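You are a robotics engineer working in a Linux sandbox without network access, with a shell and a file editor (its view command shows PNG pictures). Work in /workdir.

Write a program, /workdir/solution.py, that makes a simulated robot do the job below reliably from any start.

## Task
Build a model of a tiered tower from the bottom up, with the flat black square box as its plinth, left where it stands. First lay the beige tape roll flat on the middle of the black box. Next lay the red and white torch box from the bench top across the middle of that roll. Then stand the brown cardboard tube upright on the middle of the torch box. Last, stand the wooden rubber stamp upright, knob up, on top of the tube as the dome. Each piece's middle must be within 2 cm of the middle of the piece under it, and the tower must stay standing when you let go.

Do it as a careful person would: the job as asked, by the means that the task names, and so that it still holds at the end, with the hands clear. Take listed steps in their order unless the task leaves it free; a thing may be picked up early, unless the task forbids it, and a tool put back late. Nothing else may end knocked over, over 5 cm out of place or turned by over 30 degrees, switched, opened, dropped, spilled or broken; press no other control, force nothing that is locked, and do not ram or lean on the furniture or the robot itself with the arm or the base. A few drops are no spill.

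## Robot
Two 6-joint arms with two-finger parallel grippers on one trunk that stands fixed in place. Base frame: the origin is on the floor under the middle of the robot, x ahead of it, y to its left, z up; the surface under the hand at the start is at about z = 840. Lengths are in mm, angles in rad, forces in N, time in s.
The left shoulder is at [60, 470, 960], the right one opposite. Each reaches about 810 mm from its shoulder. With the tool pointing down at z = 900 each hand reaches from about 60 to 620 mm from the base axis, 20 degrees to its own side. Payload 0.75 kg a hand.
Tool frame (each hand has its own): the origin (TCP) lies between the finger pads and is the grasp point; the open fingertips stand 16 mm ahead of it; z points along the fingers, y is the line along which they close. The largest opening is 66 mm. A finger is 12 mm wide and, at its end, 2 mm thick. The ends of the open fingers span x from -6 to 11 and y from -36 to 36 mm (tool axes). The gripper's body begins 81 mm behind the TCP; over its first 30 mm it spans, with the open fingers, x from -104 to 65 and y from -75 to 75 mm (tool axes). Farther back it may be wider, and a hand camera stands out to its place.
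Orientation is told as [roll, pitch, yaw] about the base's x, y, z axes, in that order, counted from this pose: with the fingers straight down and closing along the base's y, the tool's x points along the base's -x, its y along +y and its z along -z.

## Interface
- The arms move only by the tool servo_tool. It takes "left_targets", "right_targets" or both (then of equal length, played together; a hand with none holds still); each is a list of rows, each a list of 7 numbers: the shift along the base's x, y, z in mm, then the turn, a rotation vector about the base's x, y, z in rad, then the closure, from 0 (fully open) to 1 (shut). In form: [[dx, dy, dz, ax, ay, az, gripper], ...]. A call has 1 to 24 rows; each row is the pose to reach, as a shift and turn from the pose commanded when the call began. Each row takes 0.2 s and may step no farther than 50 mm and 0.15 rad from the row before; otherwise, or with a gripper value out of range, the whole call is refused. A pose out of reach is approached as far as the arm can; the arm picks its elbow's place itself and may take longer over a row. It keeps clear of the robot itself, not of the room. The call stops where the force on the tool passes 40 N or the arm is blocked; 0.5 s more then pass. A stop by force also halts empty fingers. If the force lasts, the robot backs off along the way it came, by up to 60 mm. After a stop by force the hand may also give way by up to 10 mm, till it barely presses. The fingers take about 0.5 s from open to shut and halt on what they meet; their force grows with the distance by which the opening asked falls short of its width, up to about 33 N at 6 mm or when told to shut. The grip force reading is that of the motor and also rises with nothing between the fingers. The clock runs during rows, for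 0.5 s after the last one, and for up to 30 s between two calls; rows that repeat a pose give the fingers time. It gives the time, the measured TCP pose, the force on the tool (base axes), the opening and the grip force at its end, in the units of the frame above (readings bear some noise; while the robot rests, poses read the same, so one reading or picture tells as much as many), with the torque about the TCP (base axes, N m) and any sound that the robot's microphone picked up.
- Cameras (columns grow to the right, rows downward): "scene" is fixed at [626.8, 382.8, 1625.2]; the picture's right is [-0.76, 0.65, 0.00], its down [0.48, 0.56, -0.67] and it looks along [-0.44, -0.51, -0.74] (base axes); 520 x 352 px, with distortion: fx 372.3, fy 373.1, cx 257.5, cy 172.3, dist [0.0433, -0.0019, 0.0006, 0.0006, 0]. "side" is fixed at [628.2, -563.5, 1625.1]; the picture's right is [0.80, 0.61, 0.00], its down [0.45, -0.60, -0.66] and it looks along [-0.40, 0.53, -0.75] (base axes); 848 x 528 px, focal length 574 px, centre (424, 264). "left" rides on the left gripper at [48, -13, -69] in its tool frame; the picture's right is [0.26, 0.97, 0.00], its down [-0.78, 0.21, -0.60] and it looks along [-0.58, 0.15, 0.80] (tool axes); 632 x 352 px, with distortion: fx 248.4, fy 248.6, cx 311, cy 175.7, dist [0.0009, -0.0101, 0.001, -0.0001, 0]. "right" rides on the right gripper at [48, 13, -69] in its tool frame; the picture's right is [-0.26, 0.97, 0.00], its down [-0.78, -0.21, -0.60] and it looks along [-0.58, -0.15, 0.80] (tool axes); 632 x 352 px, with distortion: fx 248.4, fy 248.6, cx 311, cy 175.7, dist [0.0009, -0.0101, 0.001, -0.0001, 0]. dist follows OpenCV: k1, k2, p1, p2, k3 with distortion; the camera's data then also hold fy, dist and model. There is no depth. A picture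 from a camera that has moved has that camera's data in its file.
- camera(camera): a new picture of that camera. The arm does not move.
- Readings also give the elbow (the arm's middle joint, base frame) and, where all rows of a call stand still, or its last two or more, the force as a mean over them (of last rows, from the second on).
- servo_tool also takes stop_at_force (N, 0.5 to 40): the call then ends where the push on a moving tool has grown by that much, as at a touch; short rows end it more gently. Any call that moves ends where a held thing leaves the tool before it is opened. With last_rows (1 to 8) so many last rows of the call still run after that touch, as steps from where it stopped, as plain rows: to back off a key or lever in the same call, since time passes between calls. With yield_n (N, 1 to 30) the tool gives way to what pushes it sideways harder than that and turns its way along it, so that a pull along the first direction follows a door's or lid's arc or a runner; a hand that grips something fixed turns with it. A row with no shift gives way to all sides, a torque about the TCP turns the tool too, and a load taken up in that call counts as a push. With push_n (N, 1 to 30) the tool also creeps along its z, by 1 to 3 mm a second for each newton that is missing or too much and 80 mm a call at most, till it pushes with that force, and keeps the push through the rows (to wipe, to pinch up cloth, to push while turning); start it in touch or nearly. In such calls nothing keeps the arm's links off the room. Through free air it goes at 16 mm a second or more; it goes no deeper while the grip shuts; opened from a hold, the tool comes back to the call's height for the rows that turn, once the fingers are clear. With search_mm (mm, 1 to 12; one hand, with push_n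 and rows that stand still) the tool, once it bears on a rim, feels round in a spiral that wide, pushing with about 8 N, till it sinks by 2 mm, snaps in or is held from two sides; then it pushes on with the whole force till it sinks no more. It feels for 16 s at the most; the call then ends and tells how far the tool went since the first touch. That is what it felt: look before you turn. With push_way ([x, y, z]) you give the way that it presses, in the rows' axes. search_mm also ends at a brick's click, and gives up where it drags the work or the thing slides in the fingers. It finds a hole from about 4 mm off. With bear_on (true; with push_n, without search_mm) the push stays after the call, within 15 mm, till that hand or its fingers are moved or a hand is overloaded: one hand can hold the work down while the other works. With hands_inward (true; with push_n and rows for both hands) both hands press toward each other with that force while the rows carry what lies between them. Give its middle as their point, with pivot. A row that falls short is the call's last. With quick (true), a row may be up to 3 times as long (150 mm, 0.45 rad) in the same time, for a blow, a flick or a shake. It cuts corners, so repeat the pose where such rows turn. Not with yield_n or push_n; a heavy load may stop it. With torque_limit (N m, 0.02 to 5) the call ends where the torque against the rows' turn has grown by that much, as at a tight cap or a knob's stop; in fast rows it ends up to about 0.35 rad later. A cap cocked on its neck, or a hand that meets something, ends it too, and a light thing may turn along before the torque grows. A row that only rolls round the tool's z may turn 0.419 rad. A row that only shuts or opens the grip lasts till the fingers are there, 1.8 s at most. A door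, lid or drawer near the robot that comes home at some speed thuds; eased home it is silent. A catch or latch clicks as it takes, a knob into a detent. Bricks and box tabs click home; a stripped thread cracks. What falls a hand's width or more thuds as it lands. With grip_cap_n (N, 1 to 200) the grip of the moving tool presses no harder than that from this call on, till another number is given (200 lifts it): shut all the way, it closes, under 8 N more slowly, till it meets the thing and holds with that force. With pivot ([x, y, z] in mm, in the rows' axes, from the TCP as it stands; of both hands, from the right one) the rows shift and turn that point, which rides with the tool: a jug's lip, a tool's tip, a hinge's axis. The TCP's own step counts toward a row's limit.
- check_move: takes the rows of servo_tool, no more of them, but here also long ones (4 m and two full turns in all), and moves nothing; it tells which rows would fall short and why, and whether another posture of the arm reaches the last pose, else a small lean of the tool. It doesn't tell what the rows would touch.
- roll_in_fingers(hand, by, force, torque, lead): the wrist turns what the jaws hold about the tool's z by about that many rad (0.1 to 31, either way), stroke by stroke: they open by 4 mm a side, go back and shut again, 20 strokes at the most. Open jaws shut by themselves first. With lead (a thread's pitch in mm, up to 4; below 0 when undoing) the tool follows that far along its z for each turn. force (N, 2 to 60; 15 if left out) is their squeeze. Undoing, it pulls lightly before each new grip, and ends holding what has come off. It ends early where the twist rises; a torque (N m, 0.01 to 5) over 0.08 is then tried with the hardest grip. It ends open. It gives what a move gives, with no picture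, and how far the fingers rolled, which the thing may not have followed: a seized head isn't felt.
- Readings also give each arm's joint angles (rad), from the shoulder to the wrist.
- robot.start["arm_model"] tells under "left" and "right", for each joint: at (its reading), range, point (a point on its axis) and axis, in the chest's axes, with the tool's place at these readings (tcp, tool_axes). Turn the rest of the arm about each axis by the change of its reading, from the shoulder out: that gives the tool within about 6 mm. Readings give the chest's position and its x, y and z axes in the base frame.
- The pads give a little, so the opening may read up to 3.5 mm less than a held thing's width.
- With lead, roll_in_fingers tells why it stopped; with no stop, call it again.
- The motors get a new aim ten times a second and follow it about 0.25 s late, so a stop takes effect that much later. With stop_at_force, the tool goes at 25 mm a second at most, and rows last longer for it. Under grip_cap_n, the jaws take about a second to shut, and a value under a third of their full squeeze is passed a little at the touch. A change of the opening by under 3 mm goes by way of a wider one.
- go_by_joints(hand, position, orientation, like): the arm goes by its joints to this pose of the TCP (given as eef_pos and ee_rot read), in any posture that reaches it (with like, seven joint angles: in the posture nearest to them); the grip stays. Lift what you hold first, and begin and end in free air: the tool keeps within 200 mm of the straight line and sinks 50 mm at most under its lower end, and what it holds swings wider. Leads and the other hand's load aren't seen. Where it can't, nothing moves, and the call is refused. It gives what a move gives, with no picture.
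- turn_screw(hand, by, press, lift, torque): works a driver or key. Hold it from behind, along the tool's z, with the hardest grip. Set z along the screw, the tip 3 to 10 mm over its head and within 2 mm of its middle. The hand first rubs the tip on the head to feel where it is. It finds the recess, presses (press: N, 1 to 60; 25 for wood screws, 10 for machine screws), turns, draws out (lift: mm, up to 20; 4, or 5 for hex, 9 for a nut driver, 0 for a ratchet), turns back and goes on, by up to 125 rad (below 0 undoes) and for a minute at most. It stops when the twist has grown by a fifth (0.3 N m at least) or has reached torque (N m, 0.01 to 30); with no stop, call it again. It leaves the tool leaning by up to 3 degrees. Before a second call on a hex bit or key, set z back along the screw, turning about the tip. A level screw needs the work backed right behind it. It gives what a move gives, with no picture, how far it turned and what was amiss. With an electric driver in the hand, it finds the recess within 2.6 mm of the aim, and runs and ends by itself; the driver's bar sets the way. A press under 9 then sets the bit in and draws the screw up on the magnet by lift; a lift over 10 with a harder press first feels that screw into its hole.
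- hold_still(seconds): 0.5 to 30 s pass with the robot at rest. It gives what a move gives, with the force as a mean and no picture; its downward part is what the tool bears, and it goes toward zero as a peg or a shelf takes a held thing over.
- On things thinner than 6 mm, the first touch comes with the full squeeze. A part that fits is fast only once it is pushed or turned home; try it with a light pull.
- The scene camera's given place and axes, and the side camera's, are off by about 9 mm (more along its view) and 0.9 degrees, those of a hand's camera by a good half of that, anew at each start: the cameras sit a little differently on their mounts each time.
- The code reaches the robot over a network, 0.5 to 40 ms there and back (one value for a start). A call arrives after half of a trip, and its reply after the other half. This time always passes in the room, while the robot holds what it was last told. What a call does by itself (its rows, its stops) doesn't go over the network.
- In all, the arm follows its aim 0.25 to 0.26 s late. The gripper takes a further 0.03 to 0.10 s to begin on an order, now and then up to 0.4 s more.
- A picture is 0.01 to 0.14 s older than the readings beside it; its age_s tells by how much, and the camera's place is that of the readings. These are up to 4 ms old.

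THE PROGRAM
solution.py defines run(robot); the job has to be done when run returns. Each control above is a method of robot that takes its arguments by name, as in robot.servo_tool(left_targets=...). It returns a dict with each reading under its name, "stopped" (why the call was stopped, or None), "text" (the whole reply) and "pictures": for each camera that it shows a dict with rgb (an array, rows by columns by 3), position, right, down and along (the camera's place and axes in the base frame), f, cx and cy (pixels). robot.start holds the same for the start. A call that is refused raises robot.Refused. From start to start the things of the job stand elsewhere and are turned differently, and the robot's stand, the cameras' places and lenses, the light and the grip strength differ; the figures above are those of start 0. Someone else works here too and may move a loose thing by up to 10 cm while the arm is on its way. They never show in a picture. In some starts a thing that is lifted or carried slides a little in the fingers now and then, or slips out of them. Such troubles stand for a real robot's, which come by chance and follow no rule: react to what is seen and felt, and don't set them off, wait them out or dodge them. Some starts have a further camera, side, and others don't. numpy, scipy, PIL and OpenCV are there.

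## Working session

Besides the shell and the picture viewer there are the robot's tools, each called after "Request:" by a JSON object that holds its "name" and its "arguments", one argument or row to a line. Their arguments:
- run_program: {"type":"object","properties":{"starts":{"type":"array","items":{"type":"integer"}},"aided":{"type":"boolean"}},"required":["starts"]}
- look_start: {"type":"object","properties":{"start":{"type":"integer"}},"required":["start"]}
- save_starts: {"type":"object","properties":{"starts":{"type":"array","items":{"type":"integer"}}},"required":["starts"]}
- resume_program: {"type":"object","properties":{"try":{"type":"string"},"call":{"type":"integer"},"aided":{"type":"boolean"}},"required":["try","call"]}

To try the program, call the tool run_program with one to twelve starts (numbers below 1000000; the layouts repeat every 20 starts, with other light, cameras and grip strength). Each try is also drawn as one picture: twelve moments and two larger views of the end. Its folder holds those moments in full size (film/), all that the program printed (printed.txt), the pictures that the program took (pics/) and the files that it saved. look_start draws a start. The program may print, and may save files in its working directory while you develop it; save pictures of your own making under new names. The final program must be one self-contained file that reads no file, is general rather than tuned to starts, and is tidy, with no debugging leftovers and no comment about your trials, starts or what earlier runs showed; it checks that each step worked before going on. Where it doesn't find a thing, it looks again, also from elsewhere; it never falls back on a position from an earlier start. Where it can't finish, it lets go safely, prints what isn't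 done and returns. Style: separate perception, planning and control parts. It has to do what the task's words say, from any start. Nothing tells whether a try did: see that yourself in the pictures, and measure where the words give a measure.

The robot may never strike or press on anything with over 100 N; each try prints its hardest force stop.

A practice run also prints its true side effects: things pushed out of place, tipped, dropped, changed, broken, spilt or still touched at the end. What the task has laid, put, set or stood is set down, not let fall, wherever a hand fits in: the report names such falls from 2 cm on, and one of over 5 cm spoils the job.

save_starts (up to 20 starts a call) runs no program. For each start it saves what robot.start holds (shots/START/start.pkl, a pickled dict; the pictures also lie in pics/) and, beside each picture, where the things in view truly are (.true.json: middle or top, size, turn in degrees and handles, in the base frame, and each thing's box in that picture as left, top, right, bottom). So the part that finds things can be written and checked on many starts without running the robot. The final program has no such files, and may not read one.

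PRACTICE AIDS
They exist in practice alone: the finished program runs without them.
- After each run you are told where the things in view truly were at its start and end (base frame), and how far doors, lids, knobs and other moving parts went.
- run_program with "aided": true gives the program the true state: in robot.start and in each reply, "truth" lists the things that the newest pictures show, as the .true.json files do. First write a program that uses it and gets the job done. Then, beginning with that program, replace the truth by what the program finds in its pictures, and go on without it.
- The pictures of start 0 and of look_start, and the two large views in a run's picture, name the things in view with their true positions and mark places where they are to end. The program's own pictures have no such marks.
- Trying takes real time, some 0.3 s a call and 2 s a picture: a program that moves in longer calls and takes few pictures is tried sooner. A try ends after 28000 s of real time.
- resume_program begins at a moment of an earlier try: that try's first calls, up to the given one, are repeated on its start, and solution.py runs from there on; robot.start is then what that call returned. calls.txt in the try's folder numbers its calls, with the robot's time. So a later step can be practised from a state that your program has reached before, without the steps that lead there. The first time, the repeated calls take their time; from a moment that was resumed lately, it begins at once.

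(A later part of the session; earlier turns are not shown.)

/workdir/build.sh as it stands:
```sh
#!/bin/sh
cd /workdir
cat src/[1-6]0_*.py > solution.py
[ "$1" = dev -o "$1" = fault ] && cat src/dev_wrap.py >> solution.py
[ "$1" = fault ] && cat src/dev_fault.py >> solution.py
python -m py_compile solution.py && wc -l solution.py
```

Request:
{"name": "run_program", "arguments": {
  "starts": [324,325,326,327,328,329,330,331,332,335,339,342]
}}

```text
start 324: the program ran to its end; ended at 369 s after 195 calls; force stops 0; side effects: none; picture: runs/014_start324/film.png
truly, at the start (base frame, mm): beige tape roll middle [393.0, 246.0, 864.0], turned 175.0 degrees; flat dark box middle [464.0, 51.0, 865.0], turned 77.0 degrees; torch box middle [395.0, -226.0, 865.0], turned -90.0 degrees; empty label core middle [530.0, 231.0, 892.0], turned -59.0 degrees; rubber stamp middle [586.0, -130.0, 879.0], turned -90.0 degrees; small carton front flap middle [627.0, -335.0, 995.0], turned to 104.0 degrees (shut 0.0, open 110.0)
truly, at the end (base frame, mm): beige tape roll middle [466.0, 51.0, 914.0], turned 157.0 degrees; flat dark box middle [464.0, 51.0, 865.0], turned 77.0 degrees; torch box middle [464.0, 51.0, 963.0], turned -128.0 degrees; empty label core middle [464.0, 51.0, 1040.0], turned -79.0 degrees; rubber stamp middle [464.0, 50.0, 1131.0], turned -51.0 degrees; small carton front flap middle [627.0, -335.0, 995.0], turned to 104.0 degrees (shut 0.0, open 110.0); small carton right flap middle [695.0, -422.0, 991.0], turned to 98.0 degrees (shut 0.0, open 110.0); small carton left flap middle [695.0, -243.0, 990.0], turned to 108.0 degrees (shut 0.0, open 110.0)
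truly, parts that move: small carton front flap turns from 0 (shut) to 110 (open) degrees: 104 at the start, 104 to 104 on the way, 104 at the end; small carton left flap turns from 0 (shut) to 110 (open) degrees: 108 at the start, 108 to 108 on the way, 108 at the end; small carton right flap turns from 0 (shut) to 110 (open) degrees: 98 at the start, 98 to 98 on the way, 98 at the end; small carton back flap turns from 0 (shut) to 110 (open) degrees: 102 at the start, 102 to 102 on the way, 102 at the end; huge carton right flap turns from 0 (shut) to 150 (open) degrees: 241 at the start, 241 to 241 on the way, 241 at the end
[44] Taking stock: the tape roll has moved.
[369] Done: the tower stands.

start 325: the program ran to its end; ended at 315 s after 181 calls; force stops 0; side effects: none; picture: runs/014_start325/film.png
truly, at the start (base frame, mm): beige tape roll middle [354.0, 234.0, 864.0], turned 10.0 degrees; flat dark box middle [429.0, -10.0, 865.0], turned 178.0 degrees; torch box middle [342.0, -266.0, 865.0], turned -90.0 degrees; empty label core middle [516.0, 213.0, 892.0], turned -3.0 degrees; rubber stamp middle [537.0, -235.0, 879.0], turned -90.0 degrees; small carton front flap middle [577.0, -385.0, 995.0], turned to 104.0 degrees (shut 0.0, open 110.0); small carton left flap middle [645.0, -293.0, 990.0], turned to 108.0 degrees (shut 0.0, open 110.0)
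truly, at the end (base frame, mm): beige tape roll middle [432.0, -7.0, 914.0], turned 8.0 degrees; flat dark box middle [430.0, -10.0, 865.0], turned 178.0 degrees; torch box middle [431.0, -8.0, 963.0], turned -129.0 degrees; empty label core middle [431.0, -7.0, 1040.0], turned -47.0 degrees; rubber stamp middle [430.0, -8.0, 1131.0], turned -40.0 degrees; small carton front flap middle [577.0, -385.0, 995.0], turned to 104.0 degrees (shut 0.0, open 110.0); small carton left flap middle [645.0, -293.0, 990.0], turned to 108.0 degrees (shut 0.0, open 110.0); small carton right flap middle [645.0, -472.0, 991.0], turned to 98.0 degrees (shut 0.0, open 110.0); small carton back flap middle [712.0, -385.0, 995.0], turned to 102.0 degrees (shut 0.0, open 110.0); small carton middle [645.0, -385.0, 902.0], turned -90.0 degrees
truly, parts that move: small carton front flap turns from 0 (shut) to 110 (open) degrees: 104 at the start, 104 to 104 on the way, 104 at the end; small carton left flap turns from 0 (shut) to 110 (open) degrees: 108 at the start, 108 to 108 on the way, 108 at the end; small carton right flap turns from 0 (shut) to 110 (open) degrees: 98 at the start, 98 to 98 on the way, 98 at the end; small carton back flap turns from 0 (shut) to 110 (open) degrees: 102 at the start, 102 to 102 on the way, 102 at the end; huge carton right flap turns from 0 (shut) to 150 (open) degrees: 241 at the start, 241 to 241 on the way, 241 at the end; wide carton right flap turns from 0 (shut) to 150 (open) degrees: 226.2 at the start, 226.2 to 226.2 on the way, 226.2 at the end; ochre carton right flap turns from 0 (shut) to 150 (open) degrees: 217.2 at the start, 217.2 to 217.2 on the way, 217.2 at the end; large carton right flap turns from 0 (shut) to 150 (open) degrees: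 214.3 at the start, 214.3 to 214.3 on the way, 214.3 at the end
[315] Done: the tower stands.

start 326: the program ran to its end; ended at 419 s after 233 calls; force stops 0; side effects: none; picture: runs/014_start326/film.png
truly, at the start (base frame, mm): beige tape roll middle [418.0, 239.0, 864.0], turned 98.0 degrees; flat dark box middle [442.0, -3.0, 865.0], turned -79.0 degrees; torch box middle [414.0, -324.0, 865.0], turned -90.0 degrees; empty label core middle [506.0, 257.0, 892.0], turned 88.0 degrees; rubber stamp middle [500.0, -298.0, 879.0], turned -90.0 degrees
truly, at the end (base frame, mm): beige tape roll middle [443.0, -2.0, 914.0], turned 79.0 degrees; flat dark box middle [442.0, -3.0, 865.0], turned -79.0 degrees; torch box middle [443.0, -2.0, 963.0], turned -142.0 degrees; empty label core middle [444.0, -3.0, 1040.0], turned 34.0 degrees; rubber stamp middle [442.0, -3.0, 1131.0], turned -27.0 degrees; small carton front flap middle [627.0, -385.0, 995.0], turned to 104.0 degrees (shut 0.0, open 110.0); small carton left flap middle [695.0, -293.0, 990.0], turned to 108.0 degrees (shut 0.0, open 110.0); small carton right flap middle [695.0, -472.0, 991.0], turned to 98.0 degrees (shut 0.0, open 110.0)
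truly, parts that move: small carton front flap turns from 0 (shut) to 110 (open) degrees: 104 at the start, 104 to 104 on the way, 104 at the end; small carton left flap turns from 0 (shut) to 110 (open) degrees: 108 at the start, 108 to 108 on the way, 108 at the end; small carton right flap turns from 0 (shut) to 110 (open) degrees: 98 at the start, 98 to 98 on the way, 98 at the end; small carton back flap turns from 0 (shut) to 110 (open) degrees: 102 at the start, 102 to 102 on the way, 102 at the end; huge carton right flap turns from 0 (shut) to 150 (open) degrees: 241 at the start, 241 to 241 on the way, 241 at the end; wide carton right flap turns from 0 (shut) to 150 (open) degrees: 226.2 at the start, 226.2 to 226.2 on the way, 226.2 at the end
[274] Taking stock: the rubber stamp is not seen where it should be.
[318] Taking stock: the rubber stamp is not seen where it should be.
[419] Done: the tower stands.

start 327: the program ran to its end; ended at 383 s after 203 calls; force stops 0; side effects: none; picture: runs/014_start327/film.png
truly, at the start (base frame, mm): beige tape roll middle [349.0, 213.0, 864.0], turned 67.0 degrees; flat dark box middle [430.0, 0.0, 865.0], turned -90.0 degrees; torch box middle [392.0, -308.0, 865.0], turned -90.0 degrees; empty label core middle [495.0, 151.0, 892.0], turned 180.0 degrees; rubber stamp middle [403.0, -156.0, 879.0], turned -90.0 degrees; small carton front flap middle [577.0, -385.0, 995.0], turned to 104.0 degrees (shut 0.0, open 110.0); small carton left flap middle [645.0, -293.0, 990.0], turned to 108.0 degrees (shut 0.0, open 110.0)
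truly, at the end (base frame, mm): beige tape roll middle [431.0, 0.0, 914.0], turned 64.0 degrees; flat dark box middle [430.0, 0.0, 865.0], turned -90.0 degrees; torch box middle [430.0, 0.0, 963.0], turned -129.0 degrees; empty label core middle [429.0, 1.0, 1040.0], turned 136.0 degrees; rubber stamp middle [426.0, 1.0, 1131.0], turned -112.0 degrees; small carton front flap middle [577.0, -385.0, 995.0], turned to 104.0 degrees (shut 0.0, open 110.0); small carton left flap middle [645.0, -293.0, 990.0], turned to 108.0 degrees (shut 0.0, open 110.0); small carton back flap middle [712.0, -385.0, 995.0], turned to 102.0 degrees (shut 0.0, open 110.0); small carton middle [645.0, -385.0, 902.0], turned -90.0 degrees
truly, parts that move: small carton front flap turns from 0 (shut) to 110 (open) degrees: 104 at the start, 104 to 104 on the way, 104 at the end; small carton left flap turns from 0 (shut) to 110 (open) degrees: 108 at the start, 108 to 108 on the way, 108 at the end; small carton back flap turns from 0 (shut) to 110 (open) degrees: 102 at the start, 102 to 102 on the way, 102 at the end; small carton right flap turns from 0 (shut) to 110 (open) degrees: 98 at the start, 98 to 98 on the way, 98 at the end; huge carton right flap turns from 0 (shut) to 150 (open) degrees: 241 at the start, 241 to 241 on the way, 241 at the end
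[46] Taking stock: the tape roll has moved.
[383] Done: the tower stands.

start 328: the program ran to its end; ended at 314 s after 177 calls; force stops 0; side effects: none; picture: runs/014_start328/film.png
truly, at the start (base frame, mm): beige tape roll middle [380.0, 223.0, 864.0], turned 179.0 degrees; flat dark box middle [430.0, 0.0, 865.0], turned -90.0 degrees; torch box middle [318.0, -243.0, 865.0], turned -90.0 degrees; empty label core middle [492.0, 192.0, 892.0], turned 13.0 degrees; rubber stamp middle [502.0, -207.0, 879.0], turned -90.0 degrees; small carton front flap middle [577.0, -385.0, 995.0], turned to 104.0 degrees (shut 0.0, open 110.0); small carton left flap middle [645.0, -293.0, 990.0], turned to 108.0 degrees (shut 0.0, open 110.0)
truly, at the end (base frame, mm): beige tape roll middle [429.0, 0.0, 914.0], turned 160.0 degrees; flat dark box middle [430.0, 0.0, 865.0], turned -90.0 degrees; torch box middle [427.0, 1.0, 963.0], turned -128.0 degrees; empty label core middle [426.0, 1.0, 1040.0], turned -37.0 degrees; rubber stamp middle [425.0, 2.0, 1131.0], turned -39.0 degrees; small carton front flap middle [577.0, -385.0, 995.0], turned to 104.0 degrees (shut 0.0, open 110.0); small carton left flap middle [645.0, -293.0, 990.0], turned to 108.0 degrees (shut 0.0, open 110.0); small carton right flap middle [645.0, -472.0, 991.0], turned to 98.0 degrees (shut 0.0, open 110.0); small carton back flap middle [712.0, -385.0, 995.0], turned to 102.0 degrees (shut 0.0, open 110.0); small carton middle [645.0, -385.0, 902.0], turned -90.0 degrees
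truly, parts that move: small carton front flap turns from 0 (shut) to 110 (open) degrees: 104 at the start, 104 to 104 on the way, 104 at the end; small carton left flap turns from 0 (shut) to 110 (open) degrees: 108 at the start, 108 to 108 on the way, 108 at the end; small carton right flap turns from 0 (shut) to 110 (open) degrees: 98 at the start, 98 to 98 on the way, 98 at the end; small carton back flap turns from 0 (shut) to 110 (open) degrees: 102 at the start, 102 to 102 on the way, 102 at the end; huge carton right flap turns from 0 (shut) to 150 (open) degrees: 241 at the start, 241 to 241 on the way, 241 at the end; wide carton right flap turns from 0 (shut) to 150 (open) degrees: 226.2 at the start, 226.2 to 226.2 on the way, 226.2 at the end
[314] Done: the tower stands.

start 329: the program ran to its end; ended at 315 s after 182 calls; force stops 0; side effects: none; picture: runs/014_start329/film.png
truly, at the start (base frame, mm): beige tape roll middle [368.0, 249.0, 864.0], turned 9.0 degrees; flat dark box middle [380.0, 50.0, 865.0], turned -90.0 degrees; torch box middle [282.0, -193.0, 865.0], turned -90.0 degrees; empty label core middle [488.0, 195.0, 892.0], turned -73.0 degrees; rubber stamp middle [393.0, -112.0, 879.0], turned -90.0 degrees; small carton front flap middle [527.0, -335.0, 995.0], turned to 104.0 degrees (shut 0.0, open 110.0); small carton left flap middle [595.0, -243.0, 990.0], turned to 108.0 degrees (shut 0.0, open 110.0)
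truly, at the end (base frame, mm): beige tape roll middle [381.0, 50.0, 914.0], turned 4.0 degrees; flat dark box middle [380.0, 50.0, 865.0], turned -90.0 degrees; torch box middle [379.0, 51.0, 963.0], turned -122.0 degrees; empty label core middle [380.0, 49.0, 1040.0], turned -116.0 degrees; rubber stamp middle [380.0, 48.0, 1131.0], turned -106.0 degrees; small carton front flap middle [527.0, -335.0, 995.0], turned to 104.0 degrees (shut 0.0, open 110.0); small carton right flap middle [595.0, -422.0, 991.0], turned to 98.0 degrees (shut 0.0, open 110.0); small carton left flap middle [595.0, -243.0, 990.0], turned to 108.0 degrees (shut 0.0, open 110.0); small carton back flap middle [662.0, -335.0, 995.0], turned to 102.0 degrees (shut 0.0, open 110.0); small carton middle [595.0, -335.0, 902.0], turned -90.0 degrees
truly, parts that move: small carton front flap turns from 0 (shut) to 110 (open) degrees: 104 at the start, 104 to 104 on the way, 104 at the end; small carton left flap turns from 0 (shut) to 110 (open) degrees: 108 at the start, 108 to 108 on the way, 108 at the end; small carton right flap turns from 0 (shut) to 110 (open) degrees: 98 at the start, 98 to 98 on the way, 98 at the end; small carton back flap turns from 0 (shut) to 110 (open) degrees: 102 at the start, 102 to 102 on the way, 102 at the end; huge carton right flap turns from 0 (shut) to 150 (open) degrees: 241 at the start, 241 to 241 on the way, 241 at the end; wide carton right flap turns from 0 (shut) to 150 (open) degrees: 226.2 at the start, 226.2 to 226.2 on the way, 226.2 at the end
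[315] Done: the tower stands.

start 330: the program ran to its end; ended at 330 s after 188 calls; force stops 0; side effects: none; picture: runs/014_start330/film.png
truly, at the start (base frame, mm): beige tape roll middle [363.0, 236.0, 864.0], turned 69.0 degrees; flat dark box middle [430.0, 0.0, 865.0], turned -90.0 degrees; torch box middle [351.0, -304.0, 865.0], turned -90.0 degrees; empty label core middle [504.0, 197.0, 892.0], turned -75.0 degrees; rubber stamp middle [464.0, -151.0, 879.0], turned -90.0 degrees; small carton front flap middle [577.0, -385.0, 995.0], turned to 104.0 degrees (shut 0.0, open 110.0); small carton left flap middle [645.0, -293.0, 990.0], turned to 108.0 degrees (shut 0.0, open 110.0)
truly, at the end (base frame, mm): beige tape roll middle [429.0, 1.0, 914.0], turned 48.0 degrees; flat dark box middle [430.0, 0.0, 865.0], turned -90.0 degrees; torch box middle [427.0, 2.0, 963.0], turned -115.0 degrees; empty label core middle [428.0, 3.0, 1040.0], turned -130.0 degrees; rubber stamp middle [425.0, 4.0, 1131.0], turned -93.0 degrees; small carton front flap middle [577.0, -385.0, 995.0], turned to 104.0 degrees (shut 0.0, open 110.0); small carton left flap middle [645.0, -293.0, 990.0], turned to 108.0 degrees (shut 0.0, open 110.0); small carton right flap middle [645.0, -472.0, 991.0], turned to 98.0 degrees (shut 0.0, open 110.0); small carton back flap middle [712.0, -385.0, 995.0], turned to 102.0 degrees (shut 0.0, open 110.0); small carton middle [645.0, -385.0, 902.0], turned -90.0 degrees; wide carton front flap middle [494.0, 738.0, 1048.0], turned to 221.2 degrees (shut 0.0, open 150.0)
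truly, parts that move: small carton front flap turns from 0 (shut) to 110 (open) degrees: 104 at the start, 104 to 104 on the way, 104 at the end; small carton left flap turns from 0 (shut) to 110 (open) degrees: 108 at the start, 108 to 108 on the way, 108 at the end; small carton right flap turns from 0 (shut) to 110 (open) degrees: 98 at the start, 98 to 98 on the way, 98 at the end; small carton back flap turns from 0 (shut) to 110 (open) degrees: 102 at the start, 102 to 102 on the way, 102 at the end; huge carton right flap turns from 0 (shut) to 150 (open) degrees: 241 at the start, 241 to 241 on the way, 241 at the end; wide carton right flap turns from 0 (shut) to 150 (open) degrees: 226.2 at the start, 226.2 to 226.2 on the way, 226.2 at the end; wide carton front flap turns from 0 (shut) to 150 (open) degrees: 221.2 at the start, 221.2 to 221.2 on the way, 221.2 at the end
[330] Done: the tower stands.

start 331: the program ran to its end; ended at 549 s after 227 calls; force stops 0; side effects: none; picture: runs/014_start331/film.png
truly, at the start (base frame, mm): beige tape roll middle [359.0, 378.0, 864.0], turned -179.0 degrees; flat dark box middle [346.0, 153.0, 865.0], turned 10.0 degrees; torch box middle [299.0, -141.0, 865.0], turned -90.0 degrees; empty label core middle [487.0, 400.0, 892.0], turned -117.0 degrees; rubber stamp middle [462.0, -42.0, 879.0], turned -90.0 degrees; small carton front flap middle [527.0, -235.0, 995.0], turned to 104.0 degrees (shut 0.0, open 110.0); small carton right flap middle [595.0, -322.0, 991.0], turned to 98.0 degrees (shut 0.0, open 110.0); barcode scanner middle [585.0, -582.0, 871.0], turned -2.0 degrees; scanner trigger middle [594.0, -559.0, 871.0], slid to -0.0 (shut 0.0, open 4.0); medium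 carton left flap middle [665.0, -697.0, 1041.0], turned to 132.0 degrees (shut 0.0, open 132.0); ochre carton right flap middle [761.0, 644.0, 1103.0], turned to 217.2 degrees (shut 0.0, open 150.0)
truly, at the end (base frame, mm): beige tape roll middle [347.0, 153.0, 914.0], turned 141.0 degrees; flat dark box middle [346.0, 153.0, 865.0], turned 10.0 degrees; torch box middle [347.0, 153.0, 963.0], turned -47.0 degrees; empty label core middle [347.0, 152.0, 1040.0], turned -167.0 degrees; rubber stamp middle [346.0, 152.0, 1131.0], turned -123.0 degrees; small carton front flap middle [527.0, -235.0, 995.0], turned to 104.0 degrees (shut 0.0, open 110.0); small carton right flap middle [595.0, -322.0, 991.0], turned to 98.0 degrees (shut 0.0, open 110.0); small carton left flap middle [595.0, -143.0, 990.0], turned to 108.0 degrees (shut 0.0, open 110.0); small carton back flap middle [662.0, -235.0, 995.0], turned to 102.0 degrees (shut 0.0, open 110.0); small carton middle [595.0, -235.0, 902.0], turned -90.0 degrees
truly, parts that move: small carton front flap turns from 0 (shut) to 110 (open) degrees: 104 at the start, 104 to 104 on the way, 104 at the end; small carton right flap turns from 0 (shut) to 110 (open) degrees: 98 at the start, 98 to 98 on the way, 98 at the end; scanner trigger slides from 0 (shut) to 4 (open) mm: -0 at the start, -0 to -0 on the way, -0 at the end; medium carton left flap turns from 0 (shut) to 132 (open) degrees: 132 at the start, 132 to 132 on the way, 132 at the end; ochre carton right flap turns from 0 (shut) to 150 (open) degrees: 217.2 at the start, 217.2 to 217.2 on the way, 217.2 at the end; small carton left flap turns from 0 (shut) to 110 (open) degrees: 108 at the start, 108 to 108 on the way, 108 at the end; small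 carton back flap turns from 0 (shut) to 110 (open) degrees: 102 at the start, 102 to 102 on the way, 102 at the end; huge carton right flap turns from 0 (shut) to 150 (open) degrees: 241 at the start, 241 to 241 on the way, 241 at the end
[133] Taking stock: the tape roll is not seen where it should be.
[549] Done: the tower stands.

start 332: the program ran to its end; ended at 342 s after 192 calls; force stops 0; side effects: none; picture: runs/014_start332/film.png
truly, at the start (base frame, mm): beige tape roll middle [358.0, 199.0, 864.0], turned -24.0 degrees; flat dark box middle [430.0, 0.0, 865.0], turned -90.0 degrees; torch box middle [406.0, -217.0, 865.0], turned -90.0 degrees; empty label core middle [467.0, 142.0, 892.0], turned 79.0 degrees; rubber stamp middle [468.0, -243.0, 879.0], turned -90.0 degrees; small carton front flap middle [577.0, -385.0, 995.0], turned to 104.0 degrees (shut 0.0, open 110.0); small carton left flap middle [645.0, -293.0, 990.0], turned to 108.0 degrees (shut 0.0, open 110.0)
truly, at the end (base frame, mm): beige tape roll middle [430.0, 1.0, 914.0], turned -45.0 degrees; flat dark box middle [430.0, 0.0, 865.0], turned -90.0 degrees; torch box middle [428.0, 1.0, 963.0], turned 27.0 degrees; empty label core middle [428.0, 1.0, 1040.0], turned 28.0 degrees; rubber stamp middle [426.0, 0.0, 1131.0], turned -38.0 degrees; small carton front flap middle [577.0, -385.0, 995.0], turned to 104.0 degrees (shut 0.0, open 110.0); small carton left flap middle [645.0, -293.0, 990.0], turned to 108.0 degrees (shut 0.0, open 110.0); small carton right flap middle [645.0, -472.0, 991.0], turned to 98.0 degrees (shut 0.0, open 110.0); small carton back flap middle [712.0, -385.0, 995.0], turned to 102.0 degrees (shut 0.0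, open 110.0); small carton middle [645.0, -385.0, 902.0], turned -90.0 degrees
truly, parts that move: small carton front flap turns from 0 (shut) to 110 (open) degrees: 104 at the start, 104 to 104 on the way, 104 at the end; small carton left flap turns from 0 (shut) to 110 (open) degrees: 108 at the start, 108 to 108 on the way, 108 at the end; small carton right flap turns from 0 (shut) to 110 (open) degrees: 98 at the start, 98 to 98 on the way, 98 at the end; small carton back flap turns from 0 (shut) to 110 (open) degrees: 102 at the start, 102 to 102 on the way, 102 at the end
[341] Done: the tower stands.

start 335: the program ran to its end; ended at 327 s after 179 calls; force stops 0; side effects: none; picture: runs/014_start335/film.png
truly, at the start (base frame, mm): beige tape roll middle [358.0, 183.0, 864.0], turned 78.0 degrees; flat dark box middle [430.0, 0.0, 865.0], turned -90.0 degrees; torch box middle [376.0, -239.0, 865.0], turned -90.0 degrees; empty label core middle [459.0, 211.0, 892.0], turned -137.0 degrees; rubber stamp middle [511.0, -186.0, 879.0], turned -90.0 degrees; small carton front flap middle [577.0, -385.0, 995.0], turned to 104.0 degrees (shut 0.0, open 110.0); small carton left flap middle [645.0, -293.0, 990.0], turned to 108.0 degrees (shut 0.0, open 110.0)
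truly, at the end (base frame, mm): beige tape roll middle [431.0, 1.0, 914.0], turned 67.0 degrees; flat dark box middle [430.0, 0.0, 865.0], turned -90.0 degrees; torch box middle [431.0, 2.0, 963.0], turned -154.0 degrees; empty label core middle [432.0, 4.0, 1040.0], turned -173.0 degrees; rubber stamp middle [429.0, 4.0, 1131.0], turned -37.0 degrees; small carton front flap middle [577.0, -385.0, 995.0], turned to 104.0 degrees (shut 0.0, open 110.0); small carton left flap middle [645.0, -293.0, 990.0], turned to 108.0 degrees (shut 0.0, open 110.0); small carton right flap middle [645.0, -472.0, 991.0], turned to 98.0 degrees (shut 0.0, open 110.0); small carton back flap middle [712.0, -385.0, 995.0], turned to 102.0 degrees (shut 0.0, open 110.0); small carton middle [645.0, -385.0, 902.0], turned -90.0 degrees
truly, parts that move: small carton front flap turns from 0 (shut) to 110 (open) degrees: 104 at the start, 104 to 104 on the way, 104 at the end; small carton left flap turns from 0 (shut) to 110 (open) degrees: 108 at the start, 108 to 108 on the way, 108 at the end; small carton right flap turns from 0 (shut) to 110 (open) degrees: 98 at the start, 98 to 98 on the way, 98 at the end; small carton back flap turns from 0 (shut) to 110 (open) degrees: 102 at the start, 102 to 102 on the way, 102 at the end; huge carton right flap turns from 0 (shut) to 150 (open) degrees: 241 at the start, 241 to 241 on the way, 241 at the end
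[327] Done: the tower stands.

start 339: the program ran to its end; ended at 299 s after 181 calls; force stops 0; side effects: none; picture: runs/014_start339/film.png
truly, at the start (base frame, mm): beige tape roll middle [427.0, 215.0, 864.0], turned 163.0 degrees; flat dark box middle [463.0, 6.0, 865.0], turned 176.0 degrees; torch box middle [397.0, -218.0, 865.0], turned -90.0 degrees; empty label core middle [562.0, 236.0, 892.0], turned -106.0 degrees; rubber stamp middle [587.0, -244.0, 879.0], turned -90.0 degrees
truly, at the end (base frame, mm): beige tape roll middle [462.0, 6.0, 914.0], turned 132.0 degrees; flat dark box middle [463.0, 6.0, 865.0], turned 176.0 degrees; torch box middle [461.0, 7.0, 963.0], turned -131.0 degrees; empty label core middle [461.0, 8.0, 1040.0], turned -138.0 degrees; rubber stamp middle [460.0, 8.0, 1131.0], turned -41.0 degrees; small carton front flap middle [627.0, -385.0, 995.0], turned to 104.0 degrees (shut 0.0, open 110.0); small carton left flap middle [695.0, -293.0, 990.0], turned to 108.0 degrees (shut 0.0, open 110.0); small carton right flap middle [695.0, -472.0, 991.0], turned to 98.0 degrees (shut 0.0, open 110.0)
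truly, parts that move: small carton front flap turns from 0 (shut) to 110 (open) degrees: 104 at the start, 104 to 104 on the way, 104 at the end; small carton left flap turns from 0 (shut) to 110 (open) degrees: 108 at the start, 108 to 108 on the way, 108 at the end; small carton right flap turns from 0 (shut) to 110 (open) degrees: 98 at the start, 98 to 98 on the way, 98 at the end; small carton back flap turns from 0 (shut) to 110 (open) degrees: 102 at the start, 102 to 102 on the way, 102 at the end; huge carton right flap turns from 0 (shut) to 150 (open) degrees: 241 at the start, 241 to 241 on the way, 241 at the end; wide carton right flap turns from 0 (shut) to 150 (open) degrees: 226.2 at the start, 226.2 to 226.2 on the way, 226.2 at the end; ochre carton right flap turns from 0 (shut) to 150 (open) degrees: 217.2 at the start, 217.2 to 217.2 on the way, 217.2 at the end; large carton right flap turns from 0 (shut) to 150 (open) degrees: 214.3 at the start, 214.3 to 214.3 on the way, 214.3 at the end
[299] Done: the tower stands.

start 342: the program ran to its end; ended at 291 s after 182 calls; force stops 0; side effects: none; picture: runs/014_start342/film.png
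truly, at the start (base frame, mm): beige tape roll middle [353.0, 195.0, 864.0], turned -151.0 degrees; flat dark box middle [430.0, 0.0, 865.0], turned -90.0 degrees; torch box middle [349.0, -300.0, 865.0], turned -90.0 degrees; empty label core middle [533.0, 241.0, 892.0], turned -119.0 degrees; rubber stamp middle [554.0, -288.0, 879.0], turned -90.0 degrees; small carton front flap middle [577.0, -385.0, 995.0], turned to 104.0 degrees (shut 0.0, open 110.0); small carton left flap middle [645.0, -293.0, 990.0], turned to 108.0 degrees (shut 0.0, open 110.0)
truly, at the end (base frame, mm): beige tape roll middle [430.0, 1.0, 914.0], turned -157.0 degrees; flat dark box middle [430.0, 0.0, 865.0], turned -90.0 degrees; torch box middle [431.0, 1.0, 963.0], turned -117.0 degrees; empty label core middle [433.0, 2.0, 1040.0], turned -170.0 degrees; rubber stamp middle [431.0, 0.0, 1131.0], turned -39.0 degrees; small carton front flap middle [577.0, -385.0, 995.0], turned to 104.0 degrees (shut 0.0, open 110.0); small carton left flap middle [645.0, -293.0, 990.0], turned to 108.0 degrees (shut 0.0, open 110.0); small carton right flap middle [645.0, -472.0, 991.0], turned to 98.0 degrees (shut 0.0, open 110.0); small carton back flap middle [712.0, -385.0, 995.0], turned to 102.0 degrees (shut 0.0, open 110.0); small carton middle [645.0, -385.0, 902.0], turned -90.0 degrees
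truly, parts that move: small carton front flap turns from 0 (shut) to 110 (open) degrees: 104 at the start, 104 to 104 on the way, 104 at the end; small carton left flap turns from 0 (shut) to 110 (open) degrees: 108 at the start, 108 to 108 on the way, 108 at the end; small carton right flap turns from 0 (shut) to 110 (open) degrees: 98 at the start, 98 to 98 on the way, 98 at the end; small carton back flap turns from 0 (shut) to 110 (open) degrees: 102 at the start, 102 to 102 on the way, 102 at the end; huge carton right flap turns from 0 (shut) to 150 (open) degrees: 241 at the start, 241 to 241 on the way, 241 at the end; wide carton right flap turns from 0 (shut) to 150 (open) degrees: 226.2 at the start, 226.2 to 226.2 on the way, 226.2 at the end; ochre carton right flap turns from 0 (shut) to 150 (open) degrees: 217.2 at the start, 217.2 to 217.2 on the way, 217.2 at the end; large carton right flap turns from 0 (shut) to 150 (open) degrees: 214.3 at the start, 214.3 to 214.3 on the way, 214.3 at the end
[291] Done: the tower stands.
```

```bash
cd /workdir && ls && tail -60 runs/014_start326/log.txt
```

```text
__pycache__
build.sh
dev_armfit.py
dev_base.py
dev_bench.py
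dev_calls.py
dev_cand.py
dev_col.py
dev_collect.py
dev_faults.py
dev_find.py
dev_finger.py
dev_fingmask.py
dev_force.py
dev_geo.py
dev_init.py
dev_kin.py
dev_lag.py
dev_lib.py
dev_list.py
dev_mont.py
dev_mount.py
dev_moved.py
dev_plan.py
dev_plan2.py
dev_pnp.py
dev_shape.py
dev_shape2.py
dev_shove.py
dev_slide.py
dev_start.py
dev_starts.py
dev_sub.py
dev_tmp.py
dev_topple.py
dev_track.py
dev_view.py
pics
runs
shots
solution.py
solution_final_a.py
src
src_bak_ctx3
src_bak_ctx5
src_bak_ctx6
start0
v
[ 315.9 #169] 061_right ok:rubb  
[ 317.5 #170]   move right by [ 19.3  -0.6 -11.8] err [0.3 0.5 0.5] 0.2deg dq [-33.  70. -56. -57. -18.  35.] eq [ 1.  1. -1. -2.  3.  6.] F [-11.6, -4.4, 4.7] op 56.2
[ 318.5 #172] 062_right ok: MISSED:rubb 
[ 318.5 #172] FIND rubber stamp ['right'] set()  
[ 318.5 #172] !! Taking stock: the rubber stamp is not seen where it should be.
[ 318.5 #172] == make_safe 
[ 321.7 #173]   fingers left [66.] -> 66.1 0.1
[ 324.3 #174]   move right by [-65.7  -1.3  45.7] err [ 3.4 -0.2  8. ] 0.6deg dq [ 122. -261.  160.  300.   69. -242.] eq [ -6. -12. -14.  19.  -2. -30.] F [12.8, 6.3, -4.4] op 56.2
[ 328.5 #175]   move right by [-3.6 -2.3 91. ] err [-0.7  0.3 -1.6] 0.2deg dq [   6. -177. -167.  547.  106. -636.] eq [  4.   1.   7. -17.  -1.  20.] F [2.4, -0.2, -9.4] op 56.2
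[ 329.3 #176]   fingers right [66.] -> 65.9 0.1
[ 329.3 #176] == inspect rubber stamp
[ 333.6 #177]   move right by [-69.  -21.2 -48.6] err [-0.1 -0.9 -3.2] 1.2deg dq [ -196.    80.  -210.  1013.   529. -1255.] eq [-5. 14. -6.  6. 13. -4.] F [-12.7, -5.9, -5.7] op 65.9
[ 334.6 #180] 063_right ok:blac,rubb  
[ 334.6 #180] 064_scene ok:blac,tape,torc,card,rubb  
[ 334.6 #180] PLAN rubber stamp right tilt 55 head -15 -> 51 flip False [ 0.6  0.3  2.1 -1.5  0.7  2.1] [ 0.9  0.3  1.1 -0.   0.8 -0. ] cpu 2.6
[ 334.6 #180] == take rubber stamp
[ 340.1 #181]   move left by [-2.5  2.7  8.7] err [-2.1  1.6  4.6] 0.7deg dq [ -3. -19.  -2.  10.  -3.  -8.] eq [  2. -10.  -2.   1.   1.  -6.] F [4.0, -7.3, 2.4] op 66.1
[ 341.1 #183] 065_left ok:blac,tape,torc,card,rubb  
[ 343.4 #184]   move right by [-1.6  0.5  2. ] err [0.8 0.5 5.3] 0.9deg dq [  7. -17.  14.  -7. -16.   6.] eq [ 3. -9. -6. -5.  2.  7.] F [11.9, 5.2, 0.0] op 65.9
[ 344.4 #186] 066_right ok:blac,rubb  
[ 351.1 #187]   move right by [ 70.7  37.1 -54.4] err [-0.4 -1.1 -5.8] 1.0deg dq [  319.   239.   232. -1289.  -334.  1876.] eq [  2.  16.   4. -11.   8.  10.] F [2.2, 1.0, 6.3] op 65.9
[ 352.5 #188]   fingers right [56] -> 55.9 0.1
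[ 353.5 #190] 067_right ok:rubb  
[ 355.4 #191]   move right by [24.6 -4.9 -9.9] err [-1.2  0.8 -2.2] 0.3deg dq [-67.  56. -36. -62. -62.  36.] eq [ 4.  4.  2. -1.  1.  3.] F [-10.8, -8.1, 3.2] op 55.9
[ 356.4 #193] 068_right ok:rubb  
[ 358.3 #194]   move right by [ 23.   -6.6 -14. ] err [-0.   0.4  0.1] 0.3deg dq [-59.  66. -38. -67. -47.  38.] eq [-1. -1. -1.  4. -4. -3.] F [-11.5, -5.5, 3.5] op 55.9
[ 359.3 #196] 069_right ok:rubb  
[ 360.8 #197]   move right by [ 17.4  -5.1 -12.8] err [-0.3 -0.2 -1.2] 0.2deg dq [-41.  58. -34. -55. -28.  31.] eq [-1.  1.  2. -3. -2.  7.] F [-10.0, -6.5, 4.2] op 55.9
[ 361.9 #199] 070_right ok:rubb  
[ 364.6 #200]   fingers right [37 30  0] -> 26.7 13.5
[ 366.6 #201]   move right by [-0.2 -0.5 35. ] err [0.6 0.1 3.2] 0.3deg dq [   0.  -80.  -28.  130.   13. -168.] eq [  0.  -5.  -6.  13.   4. -12.] F [1.3, -1.0, -10.7] op 27.5
[ 367.6 #203] 071_right ok: MISSED:rubb  lean 0.2 inhand[54.1 -1.5 35.6]
[ 367.6 #203] == stand rubber stamp
[ 380.5 #204]   move right by [-65.3 -26.8  69.8] err [2.1 0.4 4.3] 0.8deg dq [  63. -327.  148.  202.  103. -229.] eq [-3. -4. -6. -6. -4.  4.] F [12.5, 8.0, -2.7] op 27.5
[ 385.1 #205]   move right by [-41.  271.9 252.4] err [  5.3   4.9 -11.6] 1.8deg dq [  191.   302. -1264.  1189.   287. -1715.] eq [ -5.  32. -21.   9.  19.   2.] F [-13.0, -16.2, -18.3] op 26.7
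[ 386.6 #206]   move right by [ 38.2  50.3 -58.1] err [-1.7 -0.   3.7] 0.9deg dq [   6.  158.  -13.   -9. -175.   -2.] eq [  2. -12.  14.   1. -17.  -6.] F [-1.2, 0.2, 5.5] op 26.7
[ 387.7 #209] 072_left ok:blac,tape,torc,card,rubb   lean 5.3 inhand[53.1 -5.9 38.1]
[ 387.7 #209] 073_right ok:rubb   lean 6.6 inhand[55.  -6.6 37.9]
[ 391.6 #210]   move right by [  1.8   2.9 -34.7] err [-0.1 -0.3 -2. ] 0.4deg dq [-13.  48. -12.  50.  66.   8.] eq [-0. -4. 14.  1. -9.  7.] F [-8.4, -8.5, -4.9] op 26.7
[ 392.6 #213] 074_left ok:blac,tape,torc,card,rubb   lean 0.3 inhand[54.9 -6.8 37.8]
[ 392.6 #213] 075_right ok:rubb   lean 0.4 inhand[54.9 -6.7 38. ]
[ 397.3 #214]   move right by [  0.1   1.  -11.3] err [ 0.3 -1.4  2.1] 0.3deg dq [  1. -10.  55.   1. -45.  -3.] eq [-0. -3. -3. -6.  4.  6.] F [19.4, 20.2, 12.2] op 26.7
[ 398.4 #217] 076_left ok:blac,tape,torc,card,rubb   lean 0.2 inhand[54.8 -6.7 38.4]
[ 398.4 #217] 077_right ok:rubb   lean 0.6 inhand[54.8 -6.7 38.3]
[ 398.4 #217] == _let_go rubber stamp
[ 402.0 #218]   fingers right [26. 31. 37. 56.] -> 56.0 0.0
[ 404.3 #219]   move right by [-36.5 -50.2  50.6] err [0.3 0.7 1.9] 0.1deg dq [  -9. -208.  135.    6.   73.   -5.] eq [ -0.   7. -17.   2.  12.  -1.] F [13.3, 18.5, 9.5] op 56.0
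[ 405.2 #220]   fingers right [66.] -> 65.5 0.1
[ 406.3 #223] 078_left ok:blac,tape,torc,card,rubb  
[ 406.3 #223] 079_right ok:rubb  
[ 411.2 #224]   move right by [ -76.7 -299.5  -35.5] err [-1.5 -3.1 11.5] 1.3deg dq [-419. -481.  453.  -64.  649.   -5.] eq [ -5. -10. -28.  -3.  16.  -9.] F [11.2, 6.0, 10.2] op 65.5
[ 412.2 #228] 080_scene ok:blac,tape,torc,card,rubb  
[ 412.2 #228] 081_left ok:blac,tape,torc,card,rubb  
[ 412.2 #228] 082_right ok:blac,tape,torc  
[ 418.1 #229]   move left by [ 44.5 204.  -27.9] err [-0.9  1.6  4.5] 0.3deg dq [-541. -194.  218.   46.  242.  -91.] eq [ -6.  -2. -14.   4.  12.  -5.] F [11.1, -6.0, 9.2] op 66.1
[ 419.1 #233] 083_scene ok:blac,tape,torc,card,rubb  
[ 419.1 #233] 084_left ok:blac,tape  
[ 419.1 #233] 085_right ok:blac,tape,torc  
[ 419.1 #233] !! Done: the tower stands.
[ 419.1 #233] END cpu 177.344486449
```

```bash
cd /workdir && ./build.sh && md5sum solution.py solution_final_a.py && wc -l solution.py && ls runs/014_start326 runs/014_start331
```

```text
2034 solution.py
a5da5ac1de980b21733d1eafaae09808  solution.py
a5da5ac1de980b21733d1eafaae09808  solution_final_a.py
2034 solution.py
runs/014_start326:
calls.txt
film
film.png
log.pkl
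log.txt
ov_001_scene.jpg
ov_002_left.jpg
ov_003_right.jpg
ov_004_right.jpg
ov_005_left.jpg
ov_006_left.jpg
ov_007_left.jpg
ov_008_left.jpg
ov_009_left.jpg
ov_010_left.jpg
ov_011_right.jpg
ov_012_left.jpg
ov_013_right.jpg
ov_014_left.jpg
ov_015_right.jpg
ov_016_left.jpg
ov_017_right.jpg
ov_018_left.jpg
ov_019_left.jpg
ov_020_right.jpg
ov_021_right.jpg
ov_022_right.jpg
ov_023_right.jpg
ov_024_right.jpg
ov_025_right.jpg
ov_026_left.jpg
ov_027_right.jpg
ov_028_left.jpg
ov_029_right.jpg
ov_030_left.jpg
ov_031_right.jpg
ov_032_left.jpg
ov_033_right.jpg
ov_034_right.jpg
ov_035_left.jpg
ov_036_left.jpg
ov_037_left.jpg
ov_038_left.jpg
ov_039_left.jpg
ov_040_left.jpg
ov_041_right.jpg
ov_042_left.jpg
ov_043_right.jpg
ov_044_left.jpg
ov_045_right.jpg
ov_046_left.jpg
ov_047_right.jpg
ov_048_left.jpg
ov_049_left.jpg
ov_050_right.jpg
ov_051_right.jpg
ov_052_right.jpg
ov_053_right.jpg
ov_054_right.jpg
ov_055_right.jpg
ov_056_scene.jpg
ov_057_left.jpg
ov_058_right.jpg
ov_059_right.jpg
ov_060_right.jpg
ov_061_right.jpg
ov_062_right.jpg
ov_063_right.jpg
ov_064_scene.jpg
ov_065_left.jpg
ov_066_right.jpg
ov_067_right.jpg
ov_068_right.jpg
ov_069_right.jpg
ov_070_right.jpg
ov_071_right.jpg
ov_072_left.jpg
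ov_073_right.jpg
ov_074_left.jpg
ov_075_right.jpg
ov_076_left.jpg
ov_077_right.jpg
ov_078_left.jpg
ov_079_right.jpg
ov_080_scene.jpg
ov_081_left.jpg
ov_082_right.jpg
ov_083_scene.jpg
ov_084_left.jpg
ov_085_right.jpg
pics
printed.txt
solution.py
st_001_scene.pkl
st_002_left.pkl
st_003_right.pkl
st_004_right.pkl
st_005_left.pkl
st_006_left.pkl
st_007_left.pkl
st_008_left.pkl
st_009_left.pkl
st_010_left.pkl
st_011_right.pkl
st_012_left.pkl
st_013_right.pkl
st_014_left.pkl
st_015_right.pkl
st_016_left.pkl
st_017_right.pkl
st_018_left.pkl
st_019_left.pkl
st_020_right.pkl
st_021_right.pkl
st_022_right.pkl
st_023_right.pkl
st_024_right.pkl
st_025_right.pkl
st_026_left.pkl
st_027_right.pkl
st_028_left.pkl
st_029_right.pkl
st_030_left.pkl
st_031_right.pkl
st_032_left.pkl
st_033_right.pkl
st_034_right.pkl
st_035_left.pkl
st_036_left.pkl
st_037_left.pkl
st_038_left.pkl
st_039_left.pkl
st_040_left.pkl
st_041_right.pkl
st_042_left.pkl
st_043_right.pkl
st_044_left.pkl
st_045_right.pkl
st_046_left.pkl
st_047_right.pkl
st_048_left.pkl
st_049_left.pkl
st_050_right.pkl
st_051_right.pkl
st_052_right.pkl
st_053_right.pkl
st_054_right.pkl
st_055_right.pkl
st_056_scene.pkl
st_057_left.pkl
st_058_right.pkl
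st_059_right.pkl
st_060_right.pkl
st_061_right.pkl
st_062_right.pkl
st_063_right.pkl
st_064_scene.pkl
st_065_left.pkl
st_066_right.pkl
st_067_right.pkl
st_068_right.pkl
st_069_right.pkl
st_070_right.pkl
st_071_right.pkl
st_072_left.pkl
st_073_right.pkl
st_074_left.pkl
st_075_right.pkl
st_076_left.pkl
st_077_right.pkl
st_078_left.pkl
st_079_right.pkl
st_080_scene.pkl
st_081_left.pkl
st_082_right.pkl
st_083_scene.pkl
st_084_left.pkl
st_085_right.pkl

runs/014_start331:
calls.txt
film
film.png
log.pkl
log.txt
ov_001_scene.jpg
ov_002_left.jpg
ov_003_right.jpg
ov_004_scene.jpg
ov_005_left.jpg
ov_006_right.jpg
ov_007_right.jpg
ov_008_scene.jpg
ov_009_right.jpg
ov_010_scene.jpg
ov_011_right.jpg
ov_012_left.jpg
ov_013_left.jpg
ov_014_left.jpg
ov_015_scene.jpg
ov_016_left.jpg
ov_017_scene.jpg
ov_018_right.jpg
ov_019_left.jpg
ov_020_left.jpg
ov_021_left.jpg
ov_022_left.jpg
ov_023_left.jpg
ov_024_left.jpg
ov_025_right.jpg
ov_026_left.jpg
ov_027_right.jpg
ov_028_left.jpg
ov_029_right.jpg
ov_030_left.jpg
ov_031_right.jpg
ov_032_left.jpg
ov_033_right.jpg
ov_034_left.jpg
ov_035_left.jpg
ov_036_left.jpg
ov_037_left.jpg
ov_038_left.jpg
ov_039_left.jpg
ov_040_right.jpg
ov_041_left.jpg
ov_042_right.jpg
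ov_043_left.jpg
ov_044_right.jpg
ov_045_left.jpg
ov_046_right.jpg
ov_047_left.jpg
ov_048_right.jpg
ov_049_left.jpg
ov_050_left.jpg
ov_051_left.jpg
ov_052_left.jpg
ov_053_left.jpg
ov_054_left.jpg
ov_055_right.jpg
ov_056_left.jpg
ov_057_right.jpg
ov_058_left.jpg
ov_059_right.jpg
ov_060_left.jpg
ov_061_right.jpg
ov_062_left.jpg
ov_063_right.jpg
ov_064_left.jpg
ov_065_right.jpg
ov_066_left.jpg
ov_067_left.jpg
ov_068_left.jpg
ov_069_left.jpg
ov_070_left.jpg
ov_071_left.jpg
ov_072_right.jpg
ov_073_right.jpg
ov_074_left.jpg
ov_075_right.jpg
ov_076_left.jpg
ov_077_right.jpg
ov_078_left.jpg
ov_079_right.jpg
ov_080_left.jpg
ov_081_scene.jpg
ov_082_left.jpg
ov_083_right.jpg
ov_084_scene.jpg
ov_085_left.jpg
ov_086_right.jpg
pics
printed.txt
solution.py
st_001_scene.pkl
st_002_left.pkl
st_003_right.pkl
st_004_scene.pkl
st_005_left.pkl
st_006_right.pkl
st_007_right.pkl
st_008_scene.pkl
st_009_right.pkl
st_010_scene.pkl
st_011_right.pkl
st_012_left.pkl
st_013_left.pkl
st_014_left.pkl
st_015_scene.pkl
st_016_left.pkl
st_017_scene.pkl
st_018_right.pkl
st_019_left.pkl
st_020_left.pkl
st_021_left.pkl
st_022_left.pkl
st_023_left.pkl
st_024_left.pkl
st_025_right.pkl
st_026_left.pkl
st_027_right.pkl
st_028_left.pkl
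st_029_right.pkl
st_030_left.pkl
st_031_right.pkl
st_032_left.pkl
st_033_right.pkl
st_034_left.pkl
st_035_left.pkl
st_036_left.pkl
st_037_left.pkl
st_038_left.pkl
st_039_left.pkl
st_040_right.pkl
st_041_left.pkl
st_042_right.pkl
st_043_left.pkl
st_044_right.pkl
st_045_left.pkl
st_046_right.pkl
st_047_left.pkl
st_048_right.pkl
st_049_left.pkl
st_050_left.pkl
st_051_left.pkl
st_052_left.pkl
st_053_left.pkl
st_054_left.pkl
st_055_right.pkl
st_056_left.pkl
st_057_right.pkl
st_058_left.pkl
st_059_right.pkl
st_060_left.pkl
st_061_right.pkl
st_062_left.pkl
st_063_right.pkl
st_064_left.pkl
st_065_right.pkl
st_066_left.pkl
st_067_left.pkl
st_068_left.pkl
st_069_left.pkl
st_070_left.pkl
st_071_left.pkl
st_072_right.pkl
st_073_right.pkl
st_074_left.pkl
st_075_right.pkl
st_076_left.pkl
st_077_right.pkl
st_078_left.pkl
st_079_right.pkl
st_080_left.pkl
st_081_scene.pkl
st_082_left.pkl
st_083_right.pkl
st_084_scene.pkl
st_085_left.pkl
st_086_right.pkl
```

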